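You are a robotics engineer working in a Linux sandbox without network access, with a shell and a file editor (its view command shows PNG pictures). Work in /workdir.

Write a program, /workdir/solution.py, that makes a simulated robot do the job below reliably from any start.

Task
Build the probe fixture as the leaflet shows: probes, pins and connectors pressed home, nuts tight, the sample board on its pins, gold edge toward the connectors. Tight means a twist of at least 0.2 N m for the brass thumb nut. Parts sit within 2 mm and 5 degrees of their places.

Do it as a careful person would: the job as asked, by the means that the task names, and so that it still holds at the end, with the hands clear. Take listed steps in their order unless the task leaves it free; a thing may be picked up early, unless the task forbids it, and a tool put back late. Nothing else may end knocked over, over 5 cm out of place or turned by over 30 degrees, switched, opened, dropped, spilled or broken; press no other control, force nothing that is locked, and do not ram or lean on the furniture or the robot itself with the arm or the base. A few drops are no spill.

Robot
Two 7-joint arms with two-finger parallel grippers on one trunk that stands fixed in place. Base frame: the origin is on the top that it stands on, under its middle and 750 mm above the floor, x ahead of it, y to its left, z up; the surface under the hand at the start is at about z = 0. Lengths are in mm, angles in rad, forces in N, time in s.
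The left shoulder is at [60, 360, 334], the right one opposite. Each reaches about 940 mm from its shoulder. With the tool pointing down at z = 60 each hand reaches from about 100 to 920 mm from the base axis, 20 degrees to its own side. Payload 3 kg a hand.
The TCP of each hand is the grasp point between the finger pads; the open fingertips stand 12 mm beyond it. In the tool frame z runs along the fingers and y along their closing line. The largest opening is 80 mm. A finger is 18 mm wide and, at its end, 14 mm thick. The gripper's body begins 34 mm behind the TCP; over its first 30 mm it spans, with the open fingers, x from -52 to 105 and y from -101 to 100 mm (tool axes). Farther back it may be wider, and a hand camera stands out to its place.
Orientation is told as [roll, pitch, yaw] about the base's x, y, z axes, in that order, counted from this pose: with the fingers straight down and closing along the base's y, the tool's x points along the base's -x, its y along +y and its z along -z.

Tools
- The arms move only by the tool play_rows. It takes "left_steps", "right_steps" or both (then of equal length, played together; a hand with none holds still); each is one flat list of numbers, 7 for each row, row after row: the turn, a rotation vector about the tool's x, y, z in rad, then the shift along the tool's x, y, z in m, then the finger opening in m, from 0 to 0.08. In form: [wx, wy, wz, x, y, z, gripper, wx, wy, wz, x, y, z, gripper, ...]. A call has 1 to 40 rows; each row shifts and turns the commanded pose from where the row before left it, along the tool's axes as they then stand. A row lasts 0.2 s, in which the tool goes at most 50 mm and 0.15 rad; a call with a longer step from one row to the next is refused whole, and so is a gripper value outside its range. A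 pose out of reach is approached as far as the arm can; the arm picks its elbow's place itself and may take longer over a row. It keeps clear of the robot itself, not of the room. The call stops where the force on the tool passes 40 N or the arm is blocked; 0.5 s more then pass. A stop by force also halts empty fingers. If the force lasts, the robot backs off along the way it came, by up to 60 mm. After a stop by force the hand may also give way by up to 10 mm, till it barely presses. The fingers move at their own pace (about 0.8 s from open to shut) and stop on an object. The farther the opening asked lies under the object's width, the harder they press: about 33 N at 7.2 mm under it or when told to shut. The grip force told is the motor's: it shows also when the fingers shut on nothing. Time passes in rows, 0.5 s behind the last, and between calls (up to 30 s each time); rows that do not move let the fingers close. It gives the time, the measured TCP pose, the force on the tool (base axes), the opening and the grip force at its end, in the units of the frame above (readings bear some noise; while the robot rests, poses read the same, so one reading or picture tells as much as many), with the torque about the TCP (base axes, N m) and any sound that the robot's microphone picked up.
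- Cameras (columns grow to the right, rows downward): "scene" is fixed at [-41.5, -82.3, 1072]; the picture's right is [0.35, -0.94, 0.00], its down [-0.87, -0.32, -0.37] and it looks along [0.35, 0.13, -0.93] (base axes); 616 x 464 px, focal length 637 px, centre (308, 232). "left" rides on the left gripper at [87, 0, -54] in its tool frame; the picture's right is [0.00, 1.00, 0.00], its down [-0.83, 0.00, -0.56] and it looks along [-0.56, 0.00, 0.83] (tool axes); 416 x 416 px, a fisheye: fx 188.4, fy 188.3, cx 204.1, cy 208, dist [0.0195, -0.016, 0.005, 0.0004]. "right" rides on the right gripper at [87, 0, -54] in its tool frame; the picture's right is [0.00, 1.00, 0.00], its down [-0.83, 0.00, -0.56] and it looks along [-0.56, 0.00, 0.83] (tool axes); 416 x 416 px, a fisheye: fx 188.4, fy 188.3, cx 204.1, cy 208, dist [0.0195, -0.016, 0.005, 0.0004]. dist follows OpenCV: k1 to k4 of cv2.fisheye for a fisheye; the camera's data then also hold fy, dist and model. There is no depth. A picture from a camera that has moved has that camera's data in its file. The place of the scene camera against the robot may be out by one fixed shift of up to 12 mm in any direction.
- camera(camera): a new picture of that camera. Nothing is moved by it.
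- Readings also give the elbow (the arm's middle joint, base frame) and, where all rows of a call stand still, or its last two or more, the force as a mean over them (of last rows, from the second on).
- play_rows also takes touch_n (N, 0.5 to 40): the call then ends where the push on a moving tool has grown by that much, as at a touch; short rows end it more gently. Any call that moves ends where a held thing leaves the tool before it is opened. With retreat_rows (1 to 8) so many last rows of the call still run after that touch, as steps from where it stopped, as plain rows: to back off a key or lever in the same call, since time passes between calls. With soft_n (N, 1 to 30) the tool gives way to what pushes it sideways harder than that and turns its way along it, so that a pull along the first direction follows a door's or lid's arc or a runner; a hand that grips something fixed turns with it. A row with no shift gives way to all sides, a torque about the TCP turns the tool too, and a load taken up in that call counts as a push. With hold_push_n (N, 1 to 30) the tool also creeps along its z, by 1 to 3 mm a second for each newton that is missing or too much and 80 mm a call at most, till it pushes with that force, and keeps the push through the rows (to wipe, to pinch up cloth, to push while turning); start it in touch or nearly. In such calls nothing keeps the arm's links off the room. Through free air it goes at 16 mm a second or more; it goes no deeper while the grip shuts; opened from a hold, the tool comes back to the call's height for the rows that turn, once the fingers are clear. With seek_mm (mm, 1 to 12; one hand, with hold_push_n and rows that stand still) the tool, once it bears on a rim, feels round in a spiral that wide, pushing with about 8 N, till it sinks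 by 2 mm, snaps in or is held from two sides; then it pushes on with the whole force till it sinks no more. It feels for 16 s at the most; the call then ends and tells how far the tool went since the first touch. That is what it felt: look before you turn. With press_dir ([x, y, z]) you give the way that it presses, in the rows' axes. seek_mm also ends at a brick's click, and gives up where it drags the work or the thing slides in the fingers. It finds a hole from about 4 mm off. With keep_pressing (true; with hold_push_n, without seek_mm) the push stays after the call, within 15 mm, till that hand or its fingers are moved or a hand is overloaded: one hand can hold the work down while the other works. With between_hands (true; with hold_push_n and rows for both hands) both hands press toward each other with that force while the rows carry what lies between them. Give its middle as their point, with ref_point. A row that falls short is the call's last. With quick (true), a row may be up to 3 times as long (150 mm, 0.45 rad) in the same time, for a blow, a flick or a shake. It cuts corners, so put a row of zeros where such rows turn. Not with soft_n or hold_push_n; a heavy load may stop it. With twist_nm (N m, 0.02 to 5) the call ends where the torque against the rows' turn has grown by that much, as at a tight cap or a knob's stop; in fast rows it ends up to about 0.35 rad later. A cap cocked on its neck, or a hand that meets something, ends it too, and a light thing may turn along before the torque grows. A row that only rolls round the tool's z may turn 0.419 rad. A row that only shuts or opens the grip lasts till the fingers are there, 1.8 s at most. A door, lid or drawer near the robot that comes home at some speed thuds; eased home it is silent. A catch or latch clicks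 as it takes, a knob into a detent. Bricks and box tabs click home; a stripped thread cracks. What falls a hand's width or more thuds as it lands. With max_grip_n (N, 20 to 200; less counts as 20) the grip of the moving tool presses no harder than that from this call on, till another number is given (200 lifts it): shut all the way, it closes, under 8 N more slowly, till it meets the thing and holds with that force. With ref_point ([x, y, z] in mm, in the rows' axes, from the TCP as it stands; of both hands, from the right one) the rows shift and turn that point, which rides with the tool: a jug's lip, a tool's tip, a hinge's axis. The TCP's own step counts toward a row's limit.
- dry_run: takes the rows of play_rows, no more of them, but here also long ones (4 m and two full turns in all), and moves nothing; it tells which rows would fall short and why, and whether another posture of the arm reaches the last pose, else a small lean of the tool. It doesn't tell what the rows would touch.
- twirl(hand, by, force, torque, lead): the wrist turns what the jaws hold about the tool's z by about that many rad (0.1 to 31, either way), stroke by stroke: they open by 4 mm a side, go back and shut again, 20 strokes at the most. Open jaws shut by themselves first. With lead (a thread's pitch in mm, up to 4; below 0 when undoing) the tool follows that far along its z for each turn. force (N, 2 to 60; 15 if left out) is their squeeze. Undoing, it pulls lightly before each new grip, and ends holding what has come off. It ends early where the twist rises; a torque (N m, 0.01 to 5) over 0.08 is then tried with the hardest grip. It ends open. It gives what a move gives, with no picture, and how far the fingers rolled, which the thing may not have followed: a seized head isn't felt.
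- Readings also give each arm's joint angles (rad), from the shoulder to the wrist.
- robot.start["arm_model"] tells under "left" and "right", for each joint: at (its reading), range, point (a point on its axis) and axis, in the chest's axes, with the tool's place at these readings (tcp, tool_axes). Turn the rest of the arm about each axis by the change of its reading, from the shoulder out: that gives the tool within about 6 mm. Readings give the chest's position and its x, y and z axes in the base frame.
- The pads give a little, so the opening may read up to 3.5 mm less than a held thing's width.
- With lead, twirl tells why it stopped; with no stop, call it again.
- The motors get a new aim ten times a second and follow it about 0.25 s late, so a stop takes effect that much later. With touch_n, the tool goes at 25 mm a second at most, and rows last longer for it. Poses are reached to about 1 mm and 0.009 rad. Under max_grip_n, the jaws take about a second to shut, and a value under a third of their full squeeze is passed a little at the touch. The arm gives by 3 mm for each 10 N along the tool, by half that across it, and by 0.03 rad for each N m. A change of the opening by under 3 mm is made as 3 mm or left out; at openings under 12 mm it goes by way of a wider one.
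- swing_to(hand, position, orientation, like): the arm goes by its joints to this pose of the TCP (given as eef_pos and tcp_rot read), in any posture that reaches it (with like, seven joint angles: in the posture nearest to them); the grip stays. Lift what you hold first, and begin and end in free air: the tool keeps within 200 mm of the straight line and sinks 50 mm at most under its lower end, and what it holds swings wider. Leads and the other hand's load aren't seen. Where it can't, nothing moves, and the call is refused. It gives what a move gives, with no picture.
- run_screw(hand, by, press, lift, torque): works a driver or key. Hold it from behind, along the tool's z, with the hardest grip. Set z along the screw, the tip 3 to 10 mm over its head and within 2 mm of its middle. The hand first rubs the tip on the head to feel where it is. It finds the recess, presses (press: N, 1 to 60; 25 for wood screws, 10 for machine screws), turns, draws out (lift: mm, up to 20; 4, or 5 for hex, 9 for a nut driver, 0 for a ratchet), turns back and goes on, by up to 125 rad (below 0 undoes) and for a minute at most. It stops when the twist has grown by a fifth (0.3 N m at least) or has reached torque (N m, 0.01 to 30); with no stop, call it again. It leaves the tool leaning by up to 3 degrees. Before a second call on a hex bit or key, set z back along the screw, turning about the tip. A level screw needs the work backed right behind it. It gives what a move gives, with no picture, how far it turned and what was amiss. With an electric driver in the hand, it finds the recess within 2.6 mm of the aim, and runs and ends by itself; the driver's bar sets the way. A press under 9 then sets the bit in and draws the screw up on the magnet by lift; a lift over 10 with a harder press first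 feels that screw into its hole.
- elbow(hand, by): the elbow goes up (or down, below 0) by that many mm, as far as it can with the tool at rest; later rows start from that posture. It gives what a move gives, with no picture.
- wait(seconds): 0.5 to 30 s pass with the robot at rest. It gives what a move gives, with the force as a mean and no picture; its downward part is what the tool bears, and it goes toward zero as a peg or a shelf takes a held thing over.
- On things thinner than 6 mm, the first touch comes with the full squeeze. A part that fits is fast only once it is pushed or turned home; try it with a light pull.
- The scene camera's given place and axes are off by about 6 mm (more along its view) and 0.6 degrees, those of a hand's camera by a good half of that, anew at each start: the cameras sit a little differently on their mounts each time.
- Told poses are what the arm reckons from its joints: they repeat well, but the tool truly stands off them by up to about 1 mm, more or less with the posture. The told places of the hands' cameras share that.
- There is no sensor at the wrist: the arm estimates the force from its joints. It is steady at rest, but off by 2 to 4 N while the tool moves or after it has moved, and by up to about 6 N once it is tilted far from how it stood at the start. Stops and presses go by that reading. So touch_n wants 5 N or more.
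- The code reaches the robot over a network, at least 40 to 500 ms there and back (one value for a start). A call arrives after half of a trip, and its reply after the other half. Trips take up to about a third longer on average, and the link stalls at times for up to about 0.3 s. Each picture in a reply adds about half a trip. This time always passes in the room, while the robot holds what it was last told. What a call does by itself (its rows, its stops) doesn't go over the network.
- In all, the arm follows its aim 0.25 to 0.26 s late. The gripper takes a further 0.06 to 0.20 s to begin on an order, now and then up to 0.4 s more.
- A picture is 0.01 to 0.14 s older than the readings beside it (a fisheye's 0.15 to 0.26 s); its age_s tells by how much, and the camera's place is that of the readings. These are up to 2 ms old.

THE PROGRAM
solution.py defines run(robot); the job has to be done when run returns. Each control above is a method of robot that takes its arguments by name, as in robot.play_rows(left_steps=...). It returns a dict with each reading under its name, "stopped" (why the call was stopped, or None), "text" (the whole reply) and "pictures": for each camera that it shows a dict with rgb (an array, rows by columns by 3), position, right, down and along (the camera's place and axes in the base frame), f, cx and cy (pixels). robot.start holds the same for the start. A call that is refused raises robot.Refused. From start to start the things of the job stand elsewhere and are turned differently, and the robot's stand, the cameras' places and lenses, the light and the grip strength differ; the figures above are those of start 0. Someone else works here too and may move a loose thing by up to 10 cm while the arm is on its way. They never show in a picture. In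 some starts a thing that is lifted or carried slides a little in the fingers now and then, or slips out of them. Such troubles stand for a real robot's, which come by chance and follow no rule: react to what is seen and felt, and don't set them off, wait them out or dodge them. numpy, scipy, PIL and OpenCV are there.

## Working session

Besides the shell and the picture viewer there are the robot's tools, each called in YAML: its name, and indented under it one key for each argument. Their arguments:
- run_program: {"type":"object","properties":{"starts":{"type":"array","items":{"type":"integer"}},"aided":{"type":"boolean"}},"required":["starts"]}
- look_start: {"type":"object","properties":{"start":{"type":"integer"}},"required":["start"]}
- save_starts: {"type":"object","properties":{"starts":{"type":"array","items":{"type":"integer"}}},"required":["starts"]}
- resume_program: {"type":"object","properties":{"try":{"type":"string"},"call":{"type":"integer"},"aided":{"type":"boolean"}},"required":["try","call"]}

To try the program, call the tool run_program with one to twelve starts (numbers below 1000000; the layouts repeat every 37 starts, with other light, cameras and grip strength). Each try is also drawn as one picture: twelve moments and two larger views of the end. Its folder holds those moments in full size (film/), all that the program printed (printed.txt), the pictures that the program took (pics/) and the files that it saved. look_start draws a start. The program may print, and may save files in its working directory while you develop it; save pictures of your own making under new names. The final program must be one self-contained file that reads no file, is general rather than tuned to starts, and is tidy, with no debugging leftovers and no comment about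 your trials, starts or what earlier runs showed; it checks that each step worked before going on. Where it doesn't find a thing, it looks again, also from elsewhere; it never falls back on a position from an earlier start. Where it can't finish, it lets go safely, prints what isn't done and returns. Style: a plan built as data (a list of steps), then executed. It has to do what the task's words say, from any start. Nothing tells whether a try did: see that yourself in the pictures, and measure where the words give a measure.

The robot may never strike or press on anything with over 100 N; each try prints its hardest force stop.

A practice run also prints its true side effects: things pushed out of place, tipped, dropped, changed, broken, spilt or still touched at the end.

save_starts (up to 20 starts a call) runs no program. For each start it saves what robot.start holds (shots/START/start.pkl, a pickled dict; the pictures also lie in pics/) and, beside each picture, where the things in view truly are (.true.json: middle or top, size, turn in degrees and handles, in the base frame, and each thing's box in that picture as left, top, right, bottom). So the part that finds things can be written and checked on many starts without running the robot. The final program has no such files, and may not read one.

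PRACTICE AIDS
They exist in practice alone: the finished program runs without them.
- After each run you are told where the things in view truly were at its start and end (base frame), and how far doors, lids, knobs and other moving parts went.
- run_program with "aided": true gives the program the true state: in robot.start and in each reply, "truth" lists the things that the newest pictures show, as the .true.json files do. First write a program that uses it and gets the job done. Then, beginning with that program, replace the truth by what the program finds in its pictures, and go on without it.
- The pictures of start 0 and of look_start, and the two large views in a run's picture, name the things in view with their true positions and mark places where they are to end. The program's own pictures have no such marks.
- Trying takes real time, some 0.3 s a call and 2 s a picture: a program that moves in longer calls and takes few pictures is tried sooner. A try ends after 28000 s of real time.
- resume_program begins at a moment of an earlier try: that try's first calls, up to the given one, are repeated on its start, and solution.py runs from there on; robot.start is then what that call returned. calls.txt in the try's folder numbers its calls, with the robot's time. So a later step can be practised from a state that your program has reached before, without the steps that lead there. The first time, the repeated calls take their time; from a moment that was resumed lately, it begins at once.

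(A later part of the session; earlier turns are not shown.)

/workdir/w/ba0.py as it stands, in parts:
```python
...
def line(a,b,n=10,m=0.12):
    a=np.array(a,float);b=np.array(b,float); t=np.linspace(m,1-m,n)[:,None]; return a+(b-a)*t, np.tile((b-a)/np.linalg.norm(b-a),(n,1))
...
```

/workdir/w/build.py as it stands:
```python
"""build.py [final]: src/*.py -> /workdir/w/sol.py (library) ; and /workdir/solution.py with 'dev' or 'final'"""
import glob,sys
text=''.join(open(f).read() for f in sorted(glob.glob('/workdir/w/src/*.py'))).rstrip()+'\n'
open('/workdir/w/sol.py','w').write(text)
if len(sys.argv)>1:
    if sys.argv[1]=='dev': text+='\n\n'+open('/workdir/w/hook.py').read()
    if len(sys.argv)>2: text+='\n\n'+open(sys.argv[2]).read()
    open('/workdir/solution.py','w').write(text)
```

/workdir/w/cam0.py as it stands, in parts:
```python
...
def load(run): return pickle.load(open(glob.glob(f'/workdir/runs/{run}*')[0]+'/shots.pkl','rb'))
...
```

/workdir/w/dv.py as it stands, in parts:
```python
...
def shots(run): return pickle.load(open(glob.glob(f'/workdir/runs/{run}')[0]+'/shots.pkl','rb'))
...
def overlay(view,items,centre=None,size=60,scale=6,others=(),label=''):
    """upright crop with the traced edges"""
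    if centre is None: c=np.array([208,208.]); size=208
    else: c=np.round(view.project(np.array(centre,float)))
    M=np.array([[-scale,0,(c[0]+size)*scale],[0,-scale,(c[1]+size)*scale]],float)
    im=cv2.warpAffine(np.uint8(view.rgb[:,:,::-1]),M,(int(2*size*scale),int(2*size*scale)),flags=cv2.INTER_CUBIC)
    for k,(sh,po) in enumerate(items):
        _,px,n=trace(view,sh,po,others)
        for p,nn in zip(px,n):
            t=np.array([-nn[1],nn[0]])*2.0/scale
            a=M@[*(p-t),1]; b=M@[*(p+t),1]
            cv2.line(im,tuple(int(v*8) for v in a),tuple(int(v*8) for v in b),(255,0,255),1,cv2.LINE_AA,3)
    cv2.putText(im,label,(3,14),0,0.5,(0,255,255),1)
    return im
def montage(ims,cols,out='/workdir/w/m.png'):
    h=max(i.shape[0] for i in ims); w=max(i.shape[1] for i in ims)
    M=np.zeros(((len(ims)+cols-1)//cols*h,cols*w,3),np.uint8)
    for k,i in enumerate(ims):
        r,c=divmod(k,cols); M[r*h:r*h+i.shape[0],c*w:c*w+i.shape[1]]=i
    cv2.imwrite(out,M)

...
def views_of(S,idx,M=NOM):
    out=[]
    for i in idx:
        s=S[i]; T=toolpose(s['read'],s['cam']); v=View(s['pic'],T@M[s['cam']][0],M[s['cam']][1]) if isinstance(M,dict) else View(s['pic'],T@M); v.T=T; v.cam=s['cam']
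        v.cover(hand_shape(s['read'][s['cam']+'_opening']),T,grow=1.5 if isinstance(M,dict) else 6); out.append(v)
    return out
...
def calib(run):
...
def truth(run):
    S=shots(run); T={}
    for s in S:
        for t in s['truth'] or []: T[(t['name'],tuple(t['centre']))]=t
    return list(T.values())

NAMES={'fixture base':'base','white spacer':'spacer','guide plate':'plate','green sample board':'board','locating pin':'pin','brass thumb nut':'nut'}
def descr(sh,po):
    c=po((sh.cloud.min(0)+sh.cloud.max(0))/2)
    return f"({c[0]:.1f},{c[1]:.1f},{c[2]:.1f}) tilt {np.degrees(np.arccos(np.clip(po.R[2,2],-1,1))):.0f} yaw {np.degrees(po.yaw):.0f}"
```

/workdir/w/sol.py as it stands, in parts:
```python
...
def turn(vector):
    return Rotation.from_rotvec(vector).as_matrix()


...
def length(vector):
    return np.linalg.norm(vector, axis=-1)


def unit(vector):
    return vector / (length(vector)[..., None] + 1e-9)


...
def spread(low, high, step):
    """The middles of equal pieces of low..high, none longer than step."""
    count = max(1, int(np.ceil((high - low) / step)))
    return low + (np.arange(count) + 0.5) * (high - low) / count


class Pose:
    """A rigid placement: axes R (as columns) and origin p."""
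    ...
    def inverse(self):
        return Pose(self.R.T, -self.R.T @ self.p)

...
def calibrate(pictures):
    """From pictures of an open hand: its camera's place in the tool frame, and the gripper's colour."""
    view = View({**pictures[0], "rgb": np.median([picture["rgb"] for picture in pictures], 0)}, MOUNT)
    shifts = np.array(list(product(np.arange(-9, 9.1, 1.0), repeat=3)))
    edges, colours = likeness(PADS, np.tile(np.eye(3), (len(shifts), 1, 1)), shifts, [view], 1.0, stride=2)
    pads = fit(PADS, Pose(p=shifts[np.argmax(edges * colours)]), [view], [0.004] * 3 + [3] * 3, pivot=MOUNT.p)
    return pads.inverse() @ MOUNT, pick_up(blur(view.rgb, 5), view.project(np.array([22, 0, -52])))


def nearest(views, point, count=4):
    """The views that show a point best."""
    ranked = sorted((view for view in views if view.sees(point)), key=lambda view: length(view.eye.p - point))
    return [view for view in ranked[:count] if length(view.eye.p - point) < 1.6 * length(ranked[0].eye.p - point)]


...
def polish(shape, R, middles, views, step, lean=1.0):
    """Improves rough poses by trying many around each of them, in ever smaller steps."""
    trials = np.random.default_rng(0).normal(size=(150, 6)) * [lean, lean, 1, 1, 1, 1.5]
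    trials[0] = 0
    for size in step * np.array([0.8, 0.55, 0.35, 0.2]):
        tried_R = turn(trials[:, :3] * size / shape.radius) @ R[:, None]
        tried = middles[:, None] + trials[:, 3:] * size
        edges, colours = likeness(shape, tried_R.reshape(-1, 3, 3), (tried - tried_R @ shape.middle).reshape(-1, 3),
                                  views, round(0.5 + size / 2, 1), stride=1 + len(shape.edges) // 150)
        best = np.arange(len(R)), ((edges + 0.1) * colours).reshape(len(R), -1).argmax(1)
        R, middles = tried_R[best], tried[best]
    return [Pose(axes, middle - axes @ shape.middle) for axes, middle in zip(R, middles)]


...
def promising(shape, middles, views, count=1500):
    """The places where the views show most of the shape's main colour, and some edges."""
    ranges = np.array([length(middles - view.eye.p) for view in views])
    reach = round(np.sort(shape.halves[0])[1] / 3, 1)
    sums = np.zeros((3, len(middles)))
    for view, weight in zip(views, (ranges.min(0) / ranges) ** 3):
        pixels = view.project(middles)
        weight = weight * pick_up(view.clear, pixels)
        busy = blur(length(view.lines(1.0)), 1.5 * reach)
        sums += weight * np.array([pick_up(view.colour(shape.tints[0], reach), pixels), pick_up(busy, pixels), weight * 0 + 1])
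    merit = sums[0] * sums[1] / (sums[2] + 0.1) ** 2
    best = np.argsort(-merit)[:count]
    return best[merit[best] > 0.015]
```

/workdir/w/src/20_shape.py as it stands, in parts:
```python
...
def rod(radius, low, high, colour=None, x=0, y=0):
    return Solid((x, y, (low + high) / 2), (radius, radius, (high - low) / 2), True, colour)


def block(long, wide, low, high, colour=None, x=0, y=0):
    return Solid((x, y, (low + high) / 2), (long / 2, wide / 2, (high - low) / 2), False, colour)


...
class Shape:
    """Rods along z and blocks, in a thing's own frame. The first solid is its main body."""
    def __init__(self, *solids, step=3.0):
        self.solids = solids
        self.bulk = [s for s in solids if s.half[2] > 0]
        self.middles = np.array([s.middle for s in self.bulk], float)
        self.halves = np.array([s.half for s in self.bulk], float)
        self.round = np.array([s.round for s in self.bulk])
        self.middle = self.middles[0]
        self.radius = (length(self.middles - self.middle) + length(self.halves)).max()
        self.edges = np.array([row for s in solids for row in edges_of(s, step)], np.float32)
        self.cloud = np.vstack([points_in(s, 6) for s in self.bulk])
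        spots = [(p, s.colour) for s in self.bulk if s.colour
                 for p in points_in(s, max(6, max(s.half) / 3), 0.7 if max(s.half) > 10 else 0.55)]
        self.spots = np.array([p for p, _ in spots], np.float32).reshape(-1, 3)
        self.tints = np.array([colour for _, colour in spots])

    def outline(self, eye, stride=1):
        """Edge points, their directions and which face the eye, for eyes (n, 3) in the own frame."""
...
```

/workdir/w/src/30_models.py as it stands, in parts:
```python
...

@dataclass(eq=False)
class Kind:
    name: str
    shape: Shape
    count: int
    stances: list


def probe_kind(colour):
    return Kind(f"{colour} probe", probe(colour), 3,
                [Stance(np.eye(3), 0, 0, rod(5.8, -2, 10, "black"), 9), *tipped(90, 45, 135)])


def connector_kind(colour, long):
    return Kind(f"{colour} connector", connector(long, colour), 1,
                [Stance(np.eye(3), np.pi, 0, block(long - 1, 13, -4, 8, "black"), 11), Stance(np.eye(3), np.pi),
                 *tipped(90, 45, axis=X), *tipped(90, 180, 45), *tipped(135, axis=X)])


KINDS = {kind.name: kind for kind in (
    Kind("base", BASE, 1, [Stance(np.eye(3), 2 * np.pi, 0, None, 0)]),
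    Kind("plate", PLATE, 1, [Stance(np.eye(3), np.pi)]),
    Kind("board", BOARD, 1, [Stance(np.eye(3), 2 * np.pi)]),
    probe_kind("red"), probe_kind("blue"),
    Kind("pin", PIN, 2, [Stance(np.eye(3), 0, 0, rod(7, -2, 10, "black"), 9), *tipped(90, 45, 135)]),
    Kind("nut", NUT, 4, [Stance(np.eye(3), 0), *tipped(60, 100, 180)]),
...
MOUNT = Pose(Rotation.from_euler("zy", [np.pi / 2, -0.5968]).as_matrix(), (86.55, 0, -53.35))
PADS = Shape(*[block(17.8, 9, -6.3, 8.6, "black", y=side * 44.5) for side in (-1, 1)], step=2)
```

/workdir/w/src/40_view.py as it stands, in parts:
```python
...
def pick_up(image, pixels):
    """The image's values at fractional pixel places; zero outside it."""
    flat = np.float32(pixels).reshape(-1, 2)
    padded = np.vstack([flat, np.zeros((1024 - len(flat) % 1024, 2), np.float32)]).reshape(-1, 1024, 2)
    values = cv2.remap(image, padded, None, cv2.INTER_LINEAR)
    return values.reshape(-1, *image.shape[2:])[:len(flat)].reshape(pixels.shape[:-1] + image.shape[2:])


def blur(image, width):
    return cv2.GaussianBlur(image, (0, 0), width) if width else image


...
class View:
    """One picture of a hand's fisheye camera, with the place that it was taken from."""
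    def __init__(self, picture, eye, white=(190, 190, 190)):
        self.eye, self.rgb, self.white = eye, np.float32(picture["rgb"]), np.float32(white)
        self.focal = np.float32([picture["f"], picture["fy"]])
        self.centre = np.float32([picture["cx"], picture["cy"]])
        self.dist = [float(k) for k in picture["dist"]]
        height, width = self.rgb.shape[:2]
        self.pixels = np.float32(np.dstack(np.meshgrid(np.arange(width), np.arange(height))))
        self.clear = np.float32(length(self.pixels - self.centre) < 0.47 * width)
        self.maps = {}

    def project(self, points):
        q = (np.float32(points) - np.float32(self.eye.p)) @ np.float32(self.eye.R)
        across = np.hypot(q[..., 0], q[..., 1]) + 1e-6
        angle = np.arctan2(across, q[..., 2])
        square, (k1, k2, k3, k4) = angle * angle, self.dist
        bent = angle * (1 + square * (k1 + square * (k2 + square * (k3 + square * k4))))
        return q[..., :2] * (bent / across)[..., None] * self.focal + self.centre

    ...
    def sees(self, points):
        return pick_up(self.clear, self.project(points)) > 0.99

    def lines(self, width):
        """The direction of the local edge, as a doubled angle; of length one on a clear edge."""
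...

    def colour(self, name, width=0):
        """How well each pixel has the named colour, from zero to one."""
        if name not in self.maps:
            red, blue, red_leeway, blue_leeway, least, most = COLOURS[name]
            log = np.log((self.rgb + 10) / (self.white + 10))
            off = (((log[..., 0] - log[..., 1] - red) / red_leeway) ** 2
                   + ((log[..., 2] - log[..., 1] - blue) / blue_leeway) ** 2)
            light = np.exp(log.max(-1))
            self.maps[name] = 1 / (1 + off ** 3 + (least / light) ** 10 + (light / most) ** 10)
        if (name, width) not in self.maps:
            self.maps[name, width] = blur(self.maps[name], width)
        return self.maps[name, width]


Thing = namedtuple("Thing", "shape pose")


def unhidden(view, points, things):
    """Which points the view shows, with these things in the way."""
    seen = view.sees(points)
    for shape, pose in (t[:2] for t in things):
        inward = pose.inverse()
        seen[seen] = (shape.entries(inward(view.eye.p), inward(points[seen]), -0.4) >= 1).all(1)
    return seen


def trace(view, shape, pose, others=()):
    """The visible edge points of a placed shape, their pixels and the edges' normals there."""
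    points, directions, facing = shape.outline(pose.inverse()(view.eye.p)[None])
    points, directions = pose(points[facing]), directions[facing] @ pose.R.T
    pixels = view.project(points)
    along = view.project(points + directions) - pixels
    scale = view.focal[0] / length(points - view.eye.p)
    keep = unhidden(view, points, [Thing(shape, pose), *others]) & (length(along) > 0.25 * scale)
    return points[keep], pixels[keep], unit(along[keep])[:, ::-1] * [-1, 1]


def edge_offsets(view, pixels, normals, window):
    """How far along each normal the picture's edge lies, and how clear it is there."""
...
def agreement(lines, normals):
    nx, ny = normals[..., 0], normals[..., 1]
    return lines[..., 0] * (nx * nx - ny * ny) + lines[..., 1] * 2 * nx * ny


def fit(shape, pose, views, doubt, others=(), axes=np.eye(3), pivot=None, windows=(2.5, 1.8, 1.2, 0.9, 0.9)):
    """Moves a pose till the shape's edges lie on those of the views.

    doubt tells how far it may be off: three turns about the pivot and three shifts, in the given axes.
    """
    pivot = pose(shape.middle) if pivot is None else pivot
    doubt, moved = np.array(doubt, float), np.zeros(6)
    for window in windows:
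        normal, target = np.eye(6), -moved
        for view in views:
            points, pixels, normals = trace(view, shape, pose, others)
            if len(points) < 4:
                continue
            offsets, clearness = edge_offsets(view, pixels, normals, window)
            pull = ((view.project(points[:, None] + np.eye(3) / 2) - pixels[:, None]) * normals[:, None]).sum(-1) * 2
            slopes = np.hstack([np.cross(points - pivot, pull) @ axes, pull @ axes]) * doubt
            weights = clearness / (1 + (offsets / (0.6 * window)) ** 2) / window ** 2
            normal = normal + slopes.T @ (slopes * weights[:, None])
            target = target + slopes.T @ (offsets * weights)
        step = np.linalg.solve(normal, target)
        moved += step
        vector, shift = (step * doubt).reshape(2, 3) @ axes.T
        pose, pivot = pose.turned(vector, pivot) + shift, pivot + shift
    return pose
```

View /workdir/w/m.png

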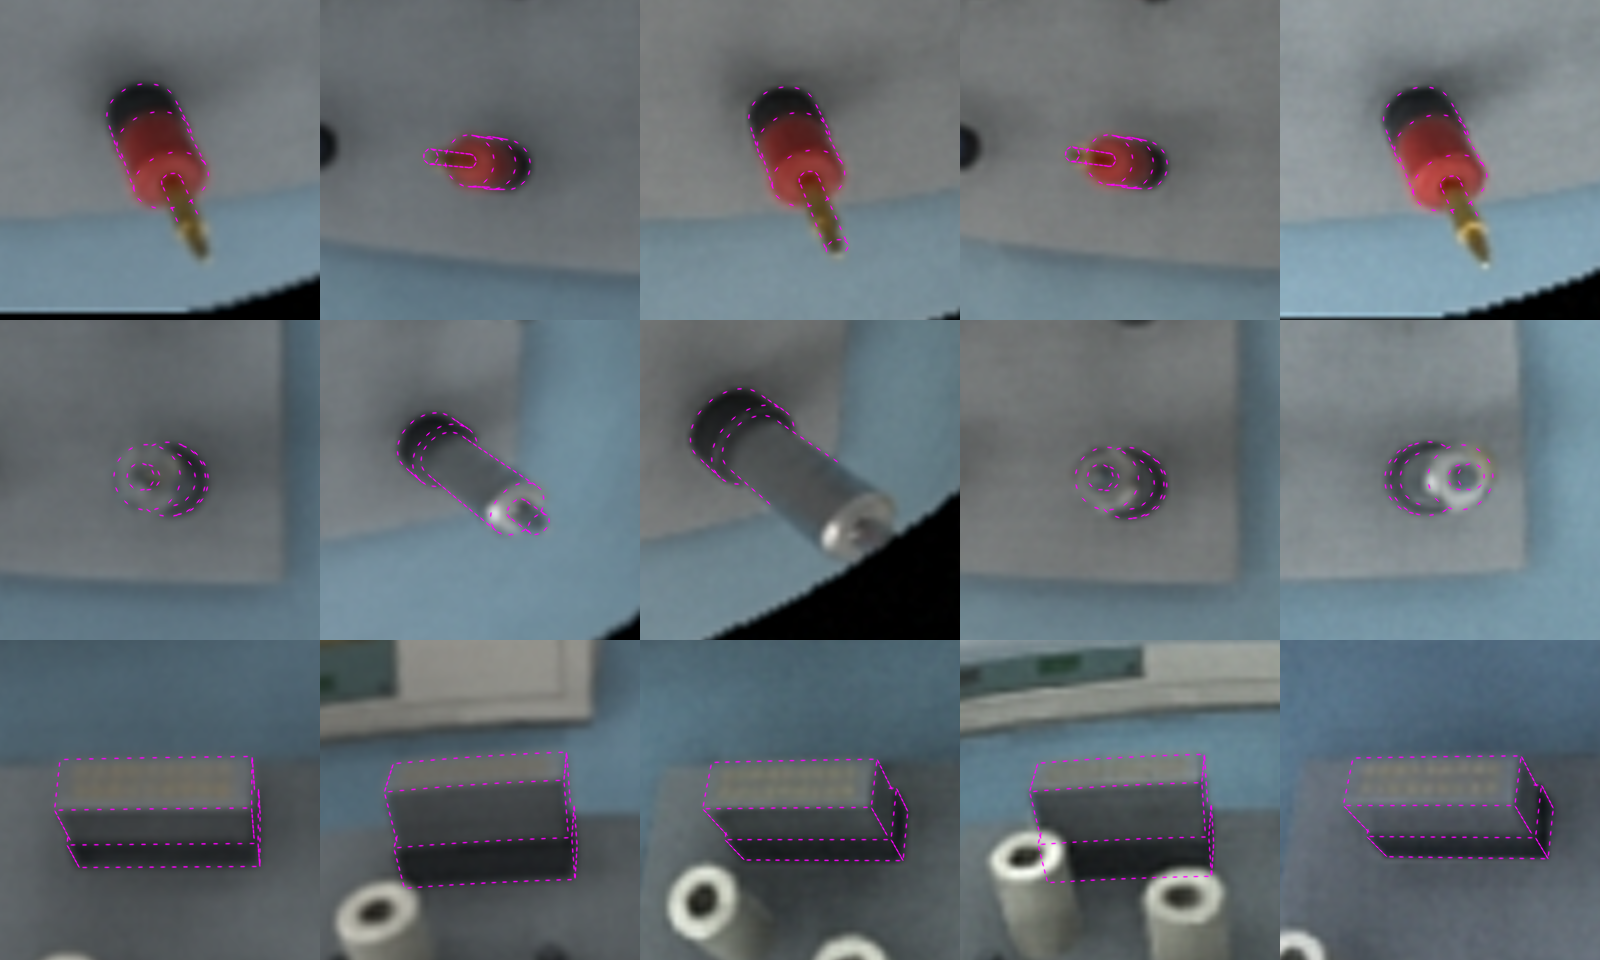

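```bash
cd /workdir/w && python3 - <<'E'
f='/workdir/w/src/30_models.py'; s=open(f).read()
s=s.replace('rod(5.8, -2, 10, "black")','rod(5.8, -1, 10, "black")').replace('rod(7, -2, 10, "black")','rod(8, -0.5, 10.3, "black")').replace('block(long - 1, 13, -4, 8, "black")','block(long + 1.4, 14.3, -3.8, 10.3, "black")')
open(f,'w').write(s)
f='/workdir/w/src/40_view.py'; s=open(f).read()
s=s.replace('''        self.clear = np.float32(length(self.pixels - self.centre) < 0.47 * width)
''','''        self.clear = np.float32(length(self.pixels - self.centre) < 0.485 * width)
''')
s=s.replace('''Thing = namedtuple("Thing", "shape pose")
''','''@dataclass(eq=False)
class Thing:
    shape: Shape
    pose: Pose
    kind: Kind = None
    stance: Stance = None
    score: float = 1.0

    @property
    def middle(self):
        return self.pose(self.shape.middle)

    def gap(self, points):
        return self.shape.gap(self.pose.inverse()(points))
''')
s=s.replace('''    for shape, pose in (t[:2] for t in things):
        inward = pose.inverse()
        seen[seen] = (shape.entries(inward(view.eye.p), inward(points[seen]), -0.4) >= 1).all(1)
''','''    ways = unit(points - view.eye.p)
    for thing in things:
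        near = seen & (length(np.cross(ways, thing.middle - view.eye.p)) < thing.shape.radius)
        if near.any():
            inward = thing.pose.inverse()
            seen[near] = (thing.shape.entries(inward(view.eye.p), inward(points[near]), -0.4) >= 1).all(1)
''')
s=s.replace('''    """The visible edge points of a placed shape, their pixels and the edges' normals there."""''','''    """The visible edge points of a placed shape, their pixels, the normals there and their edges' numbers."""''')
s=s.replace('''    return points[keep], pixels[keep], unit(along[keep])[:, ::-1] * [-1, 1]
''','''    return points[keep], pixels[keep], unit(along[keep])[:, ::-1] * [-1, 1], shape.groups[facing[0]][keep]
''')
s=s.replace('points, pixels, normals = trace(','points, pixels, normals, _ = trace(')
open(f,'w').write(s)
f='/workdir/w/src/20_shape.py'; s=open(f).read()
s=s.replace('''        self.cloud =''','''        alike = np.hstack([self.edges[:, 3:13], (self.edges[:, 13] * self.edges[:, 5])[:, None]])
        self.groups = np.concatenate([[0], np.cumsum(np.diff(alike, axis=0).any(1))])
        self.cloud =''')
open(f,'w').write(s)
f='/workdir/w/dv.py'; s=open(f).read()
s=s.replace('_,px,n=trace','_,px,n,_=trace')
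open(f,'w').write(s)
E
cat > src/50_match.py <<'E'
def weighted(views, middles):
    """Each view with the numbers of the places that it is among the nearest to, and its weight for them."""
    ranges = np.array([length(middles - view.eye.p) for view in views])
    for view, weight in zip(views, (ranges.min(0) / ranges) ** 3):
        near = np.flatnonzero(weight > 0.35)
        for start in range(0, len(near), 2000):
            yield view, near[start:start + 2000], weight[near[start:start + 2000]]


def colour_share(shape, R, middles, views, width):
    """For many poses at once: how much of the shape's colours the views show there."""
    shares = 1.0
    for name in dict.fromkeys(shape.tints):
        spots = shape.spots[shape.tints == name] - np.float32(shape.middle)
        spots = spots[np.linspace(0, len(spots) - 1, min(len(spots), 16)).astype(int)]
        sums = np.zeros((2, len(R)))
        for view, at, weight in weighted(views, middles):
            pixels = view.project(spots @ np.float32(R[at]).transpose(0, 2, 1) + middles[at, None])
            seen = pick_up(view.clear, pixels)
            sums[:, at] += weight * np.array([pick_up(view.colour(name, width), pixels) * seen, 0.8 * seen + 0.2]).sum(2)
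        shares = shares * (sums[0] / sums[1] + (0 if name == shape.tints[0] else 0.5))
    return shares


def edge_share(shape, R, middles, views, width, count):
    """For many poses at once: how well about so many points of the shape's edges match the views."""
    sums = np.zeros((2, len(R)))
    for view, at, weight in weighted(views, middles):
        axes = np.float32(R[at]).transpose(0, 2, 1)
        origin = np.float32(middles[at] - R[at] @ shape.middle)[:, None]
        eyes = ((np.float32(view.eye.p) - origin) @ np.float32(R[at]))[:, 0]
        points, directions, facing = shape.outline(eyes, 1 + len(shape.edges) // count)
        pixels = view.project(points @ axes + origin)
        along = unit(view.project((points + directions) @ axes + origin) - pixels)
        seen = facing * pick_up(view.clear, pixels)
        agreed = -agreement(pick_up(view.lines(width), pixels), along)
        sums[:, at] += weight * np.array([agreed * seen, 0.8 * seen + 0.2 * facing]).sum(2)
    return sums[0] / (sums[1] + 1e-6) + 0.1


def match(thing, views, others=()):
    """How well a placed thing explains the views, from zero to one. A missing edge or colour weighs heavily."""
    shape, pose = thing.shape, thing.pose
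    edges, colours = np.zeros((2, shape.groups[-1] + 1)), {}
    for view in views:
        weight = (100 / length(view.eye.p - thing.middle)) ** 2
        _, pixels, normals, groups = trace(view, shape, pose, others)
        offsets, clearness = edge_offsets(view, pixels, normals, 1.0)
        np.add.at(edges[0], groups, weight * clearness * np.exp(-0.7 * offsets ** 2))
        np.add.at(edges[1], groups, weight)
        spots, entries = pose(shape.spots), shape.entries(pose.inverse()(view.eye.p), shape.spots)
        tints = np.array([solid.colour or "" for solid in shape.bulk])[entries.argmin(1)]
        seen = unhidden(view, view.eye.p + np.minimum(entries.min(1), 1)[:, None] * (spots - view.eye.p), others)
        for name in set(tints[seen]) - {""}:
            shown = pick_up(view.colour(name), view.project(spots[seen & (tints == name)]))
            colours[name] = colours.get(name, 0) + weight * np.array([shown.sum(), len(shown)])
    if not colours or not edges.any():
        return 0.0
    return np.prod([(np.sqrt(got * total).sum() / total.sum()) ** 2 for got, total in (edges, np.array(list(colours.values())).T)])


def calibrate(pictures):
    """From pictures of an open hand: its camera's place in the tool frame, and the gripper's colour."""
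    view = View({**pictures[0], "rgb": np.median([picture["rgb"] for picture in pictures], 0)}, MOUNT)
    shifts = np.array(list(product(np.arange(-10, 10.1, 1.0), repeat=3)))
    tried = PADS, np.tile(np.eye(3), (len(shifts), 1, 1)), PADS.middle + shifts, [view], 1.0
    rough = Pose(p=shifts[np.argmax(edge_share(*tried, 100) * colour_share(*tried))])
    pads = fit(PADS, rough, [view], [0.004] * 3 + [3] * 3, pivot=MOUNT.p)
    return pads.inverse() @ MOUNT, pick_up(blur(view.rgb, 5), view.project(np.array([22, 0, -52])))


# ---------------------------------------------------------------- finding things

SURE, LIKELY = 0.5, 0.3


def nearest(views, point, count=4):
    """The views that show a point best."""
    ranked = sorted((view for view in views if view.sees(point)), key=lambda view: length(view.eye.p - point))
    return [view for view in ranked[:count] if length(view.eye.p - point) < 1.6 * length(ranked[0].eye.p - point)]


def best_apart(scores, points, apart, count):
    """The numbers of the best scores whose points lie apart."""
    chosen, scores = [], scores.copy()
    while len(chosen) < count and len(scores) and scores.max() > 0:
        chosen.append(scores.argmax())
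        scores[length(points - points[chosen[-1]]) < apart] = 0
    return chosen


def promising(shape, middles, views, count):
    """The places where the views show most of the shape's main colour, and some edges."""
    reach = round(np.sort(shape.halves[0])[1] / 3, 1)
    sums = np.zeros((3, len(middles)))
    for view, at, weight in weighted(views, middles):
        pixels = view.project(middles[at])
        maps = view.colour(shape.tints[0], reach), view.busy(1.5 * reach), view.clear
        sums[:, at] += weight * pick_up(view.clear, pixels) * np.array([pick_up(image, pixels) for image in maps])
    merit = sums[0] * sums[1] / (sums[2] + 0.1) ** 2
    best = np.argsort(-merit)[:count]
    return middles[best[merit[best] > 0.01]]


def polish(shape, stance, R, middles, views, step):
    """Improves rough poses by trying many around each of them, in ever smaller steps."""
    free = np.array([stance.lean, stance.lean, stance.period > 0, 1, 1, 1.5 * (stance.level is None)])
    trials = np.random.default_rng(0).normal(size=(int(20 * free.sum()), 6)) * free
    trials[0] = 0
    for size in step * np.array([0.8, 0.55, 0.35, 0.2]):
        tried_R = turn(trials[:, :3] * size / shape.radius) @ R[:, None]
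        tried_middles = middles[:, None] + trials[:, 3:] * size
        tried = shape, tried_R.reshape(-1, 3, 3), tried_middles.reshape(-1, 3), views, round(1 + size) / 2
        best = np.arange(len(R)), (edge_share(*tried, 130) * colour_share(*tried)).reshape(len(R), -1).argmax(1)
        R, middles = tried_R[best], tried_middles[best]
    return [Pose(axes, middle - axes @ shape.middle) for axes, middle in zip(R, middles)]


def settle(thing, views, others, shift=3.0):
    """Fits a resting thing to the views, and scores it anew."""
    lean, rise = 0.1 * thing.stance.lean, shift if thing.stance.level is None else 0.7
    thing.pose = fit(thing.shape, thing.pose, views, [lean, lean, 0.2, shift, shift, rise], others)
    thing.score = match(thing, views, others)
    return thing


def search(kind, stance, count, views, area, levels, others):
    """Candidates for a kind of thing in one stance, in an area (least and most x, then y), at about these levels."""
    shape = Shape(*kind.shape.solids, stance.holder) if stance.holder else kind.shape
    step = float(np.clip(shape.radius / 9, 2.5, 7))
    lift = -((kind.shape.cloud - shape.middle) @ stance.axes.T)[:, 2].min()
    heights = lift + np.array(levels if stance.level is None else [stance.level])
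    middles = np.array(list(product(spread(*area[:2], step), spread(*area[2:], step), heights)))
    middles = promising(shape, middles, views, 6000)
    for other in others:
        near = np.flatnonzero(length(middles - other.middle) < other.shape.radius + 4)
        middles = np.delete(middles, near[other.gap(middles[near]) < 4], 0)
    yaws, middles = spread(0, stance.period, 1.6 * step / shape.radius), middles[:1200]
    if not len(middles):
        return []
    R, middles = np.tile(turn(yaws[:, None] * Z) @ stance.axes, (len(middles), 1, 1)), np.repeat(middles, len(yaws), 0)
    width = round(step) / 2
    colours = colour_share(shape, R, middles, views, width)
    kept = np.argsort(-colours)[:8000]
    R, middles = R[kept], middles[kept]
    scores = colours[kept] * edge_share(shape, R, middles, views, width, 70)
    keys = np.hstack([middles * [1, 1, 0.3], R[:, :, 0] * shape.radius / 2, R[:, :, 2] * shape.radius / 2])
    best = best_apart(scores, keys, 3.5 * step, 2 * count + 2)
    things = [Thing(shape, pose, kind, stance) for pose in (polish(shape, stance, R[best], middles[best], views, step) if best else ())]
    return [settle(thing, nearest(views, thing.middle), others) for thing in things]


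def overlap(one, other):
    """Whether two things claim the same space."""
    if length(one.middle - other.middle) > one.shape.radius + other.shape.radius:
        return False
    return any((b.gap(a.pose(a.shape.spots)) < 0).mean() > 0.2 for a, b in ((one, other), (other, one)))


def find(kind, count, views, area, levels, others):
    """Up to so many things of a kind, best first. Rarer stances are tried only while some are missing."""
    candidates, best = [], []
    for stance in kind.stances:
        sure = [thing for thing in best if thing.score >= SURE]
        if len(sure) == count:
            break
        candidates += search(kind, stance, count - len(sure), views, area, levels, [*others, *sure])
        best = []
        for thing in sorted(candidates, key=lambda thing: -thing.score):
            if thing.score >= LIKELY and len(best) < count and not any(overlap(thing, t) for t in [*best, *others]):
                best.append(thing)
    find.last = candidates
    return best


E
python3 - <<'E'
f='/workdir/w/src/40_view.py'; s=open(f).read()
s=s.replace('''    def colour(self, name, width=0):''','''    def busy(self, width):
        """How rich in edges each pixel's surroundings are."""
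        if ("busy", width) not in self.maps:
            self.maps["busy", width] = blur(length(self.lines(1.0)), width)
        return self.maps["busy", width]

    def colour(self, name, width=0):''')
open(f,'w').write(s)
E
python3 build.py; cat > t12.py <<'E'
from dv import *
import time
np.set_printoptions(precision=1,suppress=True,linewidth=200)
for run in [f'013_start{a}' for a in sys.argv[1:]]:
    S=shots(run); M=calib(run); T=truth(run); V=views_of(S,[0,1,2,3,4,5,10,11,12,13,14],M); known=[]; line=[]; t00=time.process_time()
    for k in KINDS.values():
        t0=time.process_time(); F=find(k,k.count,V,(150,500,-420,650),[17] if k.name in('plate','board') else [5],known)
        rej=sorted([c.score for c in find.last if not any(overlap(c,t) for t in F+known)])[::-1][:1]
        tr=[t for t in T if NAMES.get(t['name'],t['name'])==k.name]; out=[]
        for th in F:
            po=th.pose; c=po((k.shape.cloud.min(0)+k.shape.cloud.max(0))/2); d=sorted([(length(c-t['centre']),i) for i,t in enumerate(tr)]); tl=np.degrees(np.arccos(np.clip(po.R[2,2],-1,1)))
            ok=d and d[0][0]<2.6 and abs(tl-tr[d[0][1]]['tilt'])<6
            out.append(f"{th.score*100:.0f}"+('' if ok or (not tr and tl<8) else f"<{c-tr[d[0][1]]['centre']} t{tl:.0f}/{tr[d[0][1]]['tilt']}>" if d and d[0][0]<10 else '<?'+descr(k.shape,po)+'>'))
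        known+=F
        line.append(f"{k.name[:4]}{k.name[-1]} {' '.join(out)}{' MISSING' if len(F)<k.count else ''} /{' '.join(f'{r*100:.0f}' for r in rej)}")
    print(run[9:],f'{time.process_time()-t00:.0f}s',' | '.join(line),flush=True)
E
export OMP_NUM_THREADS=1 OPENBLAS_NUM_THREADS=1; python3 t12.py 1 2 3 6 8 9 > o1.txt 2>&1 & python3 t12.py 12 17 20 24 26 28 > o2.txt 2>&1; wait; cat o1.txt o2.txt
```

```text
1 31s basee 52 / | plate 46 / | board 58 / | red e 52 52 50 /2 | bluee 52 50 46 / | pinn 46 44 /37 | nutt 73 72 71 67 /13 | spacr 56 55 50 44 / | greer 53 /14 | greyr 57 /17
2 50s basee 53 / | plate 52 / | board 59 / | red e 51 48 48 /3 | bluee 51 49 49 / | pinn 49 41 /26 | nutt 75 73 70 70 /43 | spacr 48 48 43 42 /25 | greer 64 /17 | greyr 45<?(428.1,-36.5,18.6) tilt 150 yaw 95> /31
3 43s basee 59 / | plate 43 / | board 44 / | red e 54 49 49 / | bluee 53 52 51 / | pinn 51 46 /31 | nutt 72<?(335.1,-211.1,15.8) tilt 1 yaw -5> 71<?(335.2,-161.2,15.8) tilt 1 yaw 3> 70 69 /21 | spacr 57 43<[-0.1 -1.5  2.2] t90/90> 41 39 /8 | greer 67 / | greyr 32<?(427.7,-91.5,22.4) tilt 9 yaw 86> /31
6 30s basee 62 / | plate 56 / | board 50 / | red e 52 51 50 / | bluee 54 51 50 / | pinn 53 45 /36 | nutt 73 72 71 71 /16 | spacr 64 55 53 49 /25 | greer 56 /26 | greyr 55 /21
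8 36s basee 52 / | plate 60 / | board 55 / | red e 51 51 44 / | bluee 48 48 47 / | pinn 50 49 /33 | nutt 73 72 71 68 / | spacr 63 59 56 53 /15 | greer 53 /16 | greyr 53 /24
9 66s basee 52 / | plate 67 / | board 56 / | red e 53 47 44 /4 | bluee 50 49 45 / | pinn 49 49 /33 | nutt 74 74 72 68 /18 | spacr 65 56 51 46 /22 | greer 49<?(450.2,-202.8,14.6) tilt 90 yaw 31> /19 | greyr  MISSING /24
12 33s basee 61 / | plate 56 / | board 50 / | red e 47 45 40 / | bluee 49 44 41 / | pinn 42 42 /31 | nutt 66 65 64 61 /13 | spacr 60 47 46 43 /13 | greer 61 / | greyr 56 /18
17 30s basee 48 / | plate 49 / | board 51 / | red e 54 52 50 /2 | bluee 55 50 50 / | pinn 50 47 /27 | nutt 71 68<?(335.4,-160.0,15.6) tilt 2 yaw 1> 66 65 /14 | spacr 56 55 54 MISSING /16 | greer 59 /24 | greyr 50 /23
20 63s basee 54 / | plate 53 /7 | board 52 / | red e 49 45 43 /3 | bluee 44 40 38 / | pinn 43 41 /38 | nutt 68 68 66 65 /14 | spacr 53 42 40<[-1.2  0.7  2.4] t90/90> 33<[-0.7 -0.3  4.6] t3/0> /18 | greer 48<?(432.4,-171.8,14.3) tilt 90 yaw 54> /19 | greyr 41<[ 1.  -0.4  1.8] t91/100> /39
24 44s basee 56 / | plate 56 / | board 47 /2 | red e 50 48 47 / | bluee 46 44 44 / | pinn 50 49 /34 | nutt 67 64 64 MISSING /24 | spacr 47 47 44 42 /24 | greer 62 /22 | greyr 59 /20
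26 51s basee 62 / | plate 54<[ 0.2 -0.6  2.7] t9/9> / | board 49 / | red e 54 54 47 /2 | bluee 49 48 47 / | pinn 32<?(375.2,193.0,12.3) tilt 78 yaw 108> 30<?(370.7,149.1,13.5) tilt 90 yaw 176> /26 | nutt 72 72 70 MISSING /23 | spacr 47 47 41 MISSING /24 | greer 65 /20 | greyr 37<?(435.7,-340.3,9.5) tilt 138 yaw 90> /30
28 49s basee 61 / | plate 65 / | board 54 / | red e 55 52 51 / | bluee 53 49 49 / | pinn 51 48 /33 | nutt 69 69 64 64 /16 | spacr 58 47 43 39 /24 | greer 63 / | greyr 50 /30
```

```bash
cd /workdir/w && cat > t16.py <<'E'
from dv import *
I=[]
for n,name in((2,'grey connector'),(3,'grey connector'),(9,'grey connector'),(20,'grey connector'),(17,'spacer')):
    run=f'013_start{n}'; S=shots(run); M=calib(run); T=truth(run); V=views_of(S,[0,1,2,3,4,5],M); k=KINDS[name]
    t=sorted([t for t in T if NAMES.get(t['name'],t['name'])==name],key=lambda t:-t['tilt'])[0]; c=np.array(t['centre'],float); print(n,t)
    F=find(k,1,V,(c[0]-15,c[0]+15,c[1]-15,c[1]+15),[5],[]); b=sorted(find.last,key=lambda t:-t.score)
    print([(round(x.score,2),descr(k.shape,x.pose)) for x in b[:3]])
    N=nearest(V,c,3); N=(N+N+N)[:3]
    I+=[overlay(v,[(b[0].shape,b[0].pose)] if b else [],c,30,5) for v in N]
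    v=N[0]; u=copy.copy(v); u.rgb=255*np.dstack([v.colour(k.shape.tints[0]),v.colour('black'),0*v.clear]); I.append(overlay(u,[],c,30,5))
    u.rgb=255*np.dstack([length(v.lines(0))]*3); I.append(overlay(u,[],c,30,5))
montage(I,5)
E
python3 t16.py
```

```text
2 {'name': 'grey connector', 'centre': [405.0, 5.0, 14.0], 'size': [44.0, 13.0, 28.0], 'yaw': -109.0, 'tilt': 90, 'foot_top_z': [7.0, 20.0]}
[(np.float64(0.35), '(405.6,4.5,14.4) tilt 88 yaw -109'), (np.float64(0.28), '(407.1,4.1,14.0) tilt 85 yaw -102'), (np.float64(0.28), '(410.0,0.0,17.0) tilt 41 yaw -105')]
3 {'name': 'grey connector', 'centre': [392.0, -114.0, 21.0], 'size': [44.0, 13.0, 28.0], 'yaw': 85.0, 'tilt': 0, 'foot_top_z': [7.0, 35.0]}
[(np.float64(0.49), '(392.4,-115.7,21.9) tilt 2 yaw 85'), (np.float64(0.48), '(392.3,-115.6,22.0) tilt 3 yaw 84'), (np.float64(0.48), '(392.3,-115.7,22.3) tilt 2 yaw 85')]
9 {'name': 'grey connector', 'centre': [369.0, -174.0, 14.0], 'size': [44.0, 13.0, 28.0], 'yaw': 102.0, 'tilt': 90, 'foot_top_z': [7.0, 20.0]}
[(np.float64(0.51), '(369.1,-175.4,14.4) tilt 90 yaw -78'), (np.float64(0.49), '(369.1,-175.4,14.1) tilt 90 yaw -78'), (np.float64(0.38), '(370.3,-180.6,13.8) tilt 90 yaw -79')]
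20 {'name': 'grey connector', 'centre': [458.0, -16.0, 9.0], 'size': [44.0, 13.0, 28.0], 'yaw': -92.0, 'tilt': 100, 'foot_top_z': [0.0, 18.0]}
[(np.float64(0.44), '(458.2,-16.5,9.7) tilt 98 yaw 88'), (np.float64(0.43), '(458.7,-16.4,9.4) tilt 95 yaw 88'), (np.float64(0.43), '(458.4,-16.0,9.5) tilt 97 yaw 89')]
17 {'name': 'white spacer', 'centre': [459.0, -206.0, 8.0], 'size': [17.0, 17.0, 29.0], 'yaw': 26.0, 'tilt': 90, 'foot_top_z': [0.0, 17.0]}
[(np.float64(0.55), '(459.2,-206.4,10.2) tilt 88 yaw 177'), (np.float64(0.55), '(459.1,-206.4,10.3) tilt 88 yaw 164'), (np.float64(0.36), '(459.9,-206.4,10.1) tilt 116 yaw -111')]
```

View /workdir/w/m.png

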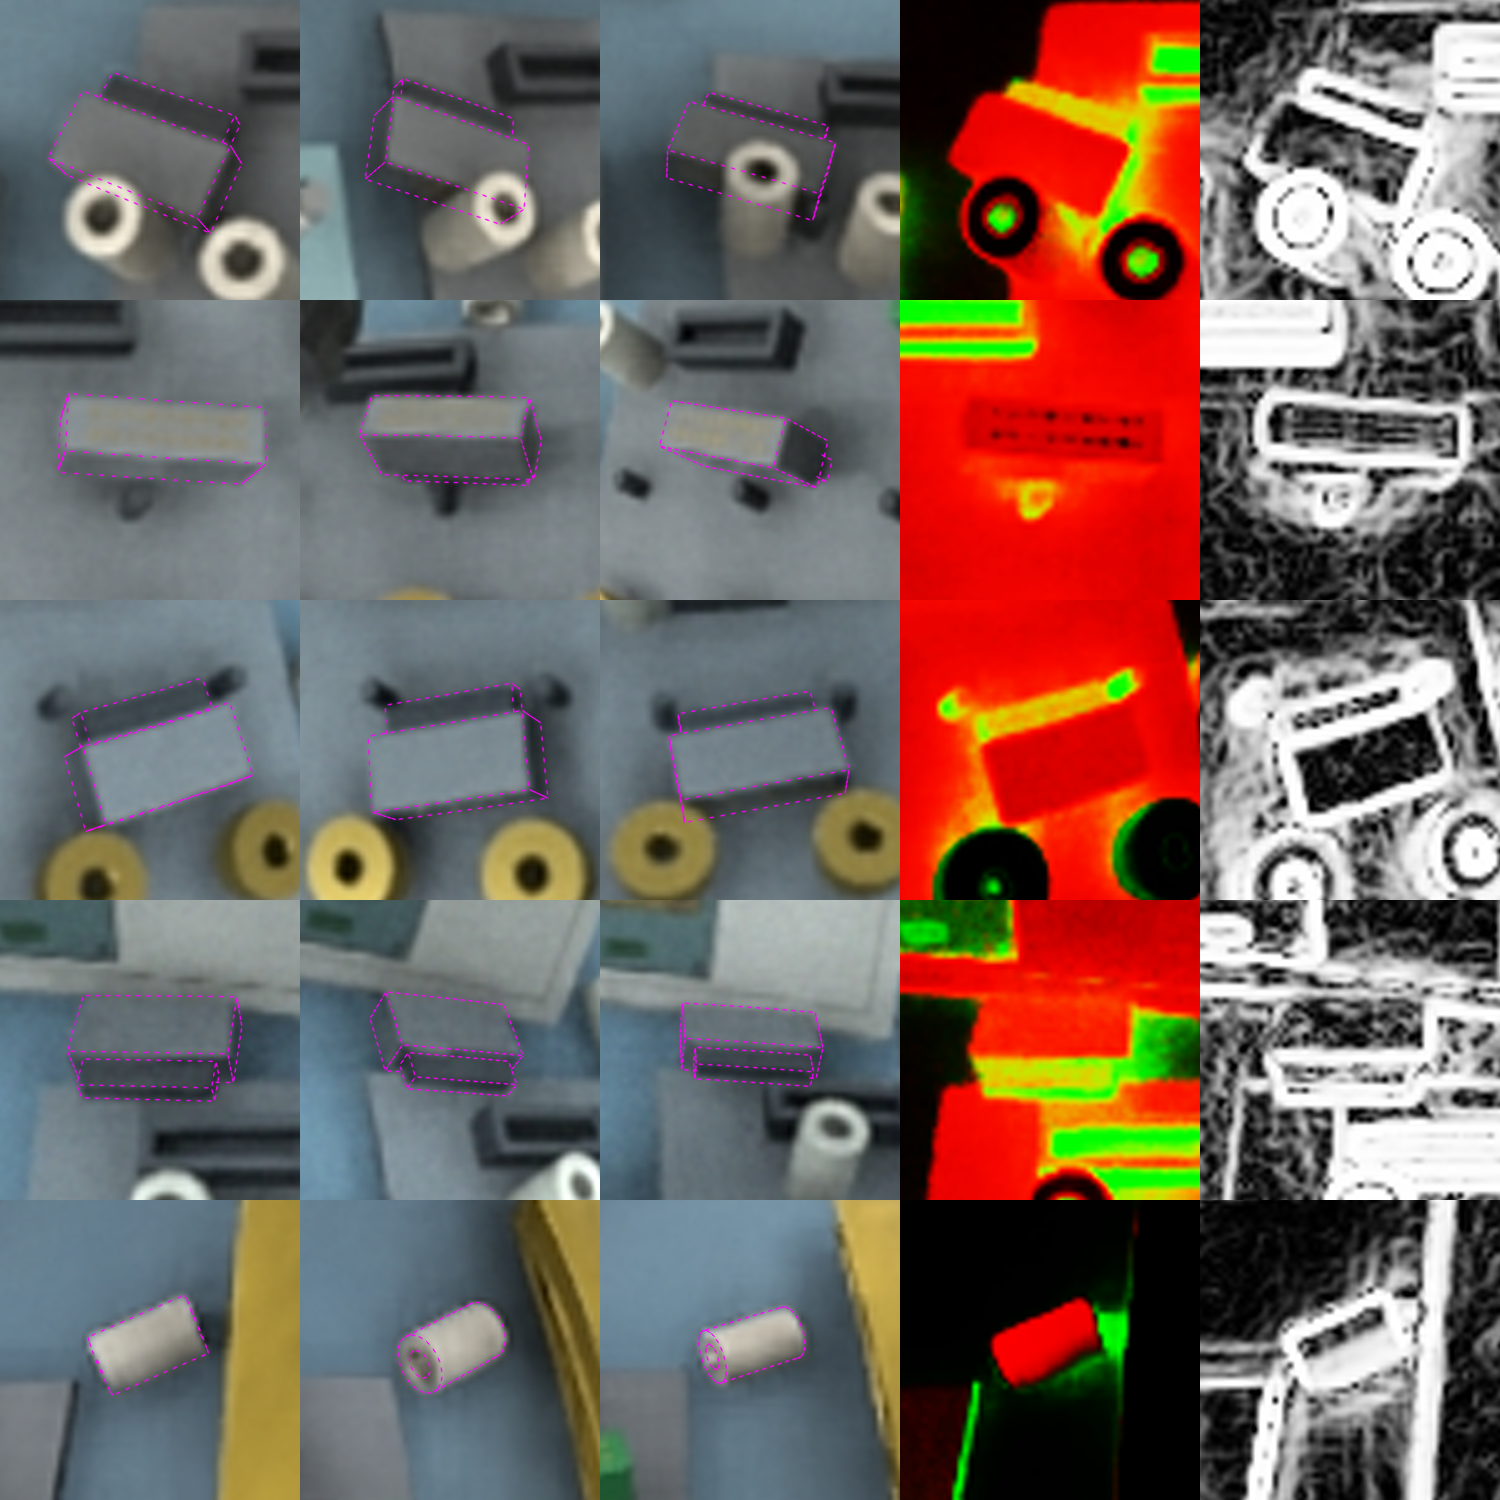

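```bash
cd /workdir/w && python3 - <<'E'
from dv import *
I=[]
for n in (9,20):
    P=pickle.load(open(f'/workdir/shots/{n}/start.pkl','rb'))['pictures']
    I+=[P['scene']['rgb'][:416,:,::-1]]+[P[h]['rgb'][::-1,::-1,::-1] for h in('left','right')]
    print(P['scene']['position'],P['left']['position'],P['right']['position'])
cv2.imwrite('m.png',np.vstack([np.hstack(I[:3]),np.hstack(I[3:])]))
S=shots('014_start9'); print([(s['cam'],s['tag']) for s in S])
E
```

```text
[ 51.7 783.3 768.2] [466.3  86.2 313.8] [ 344.7 -347.8  317.4]
[ 1.0000e-01 -8.5000e+00  1.0141e+03] [492.8 223.1 340.2] [ 415.7 -256.3  327.2]
[('left', 'side'), ('left', 'back'), ('right', 'pre'), ('right', 'at'), ('right', 'held'), ('left', 'b30'), ('right', 'a30'), ('scene', ''), ('left', 'b0'), ('right', 'a0'), ('scene', ''), ('left', 'both'), ('left', 'has'), ('right', 'has'), ('left', 'hover'), ('left', 'in')]
```

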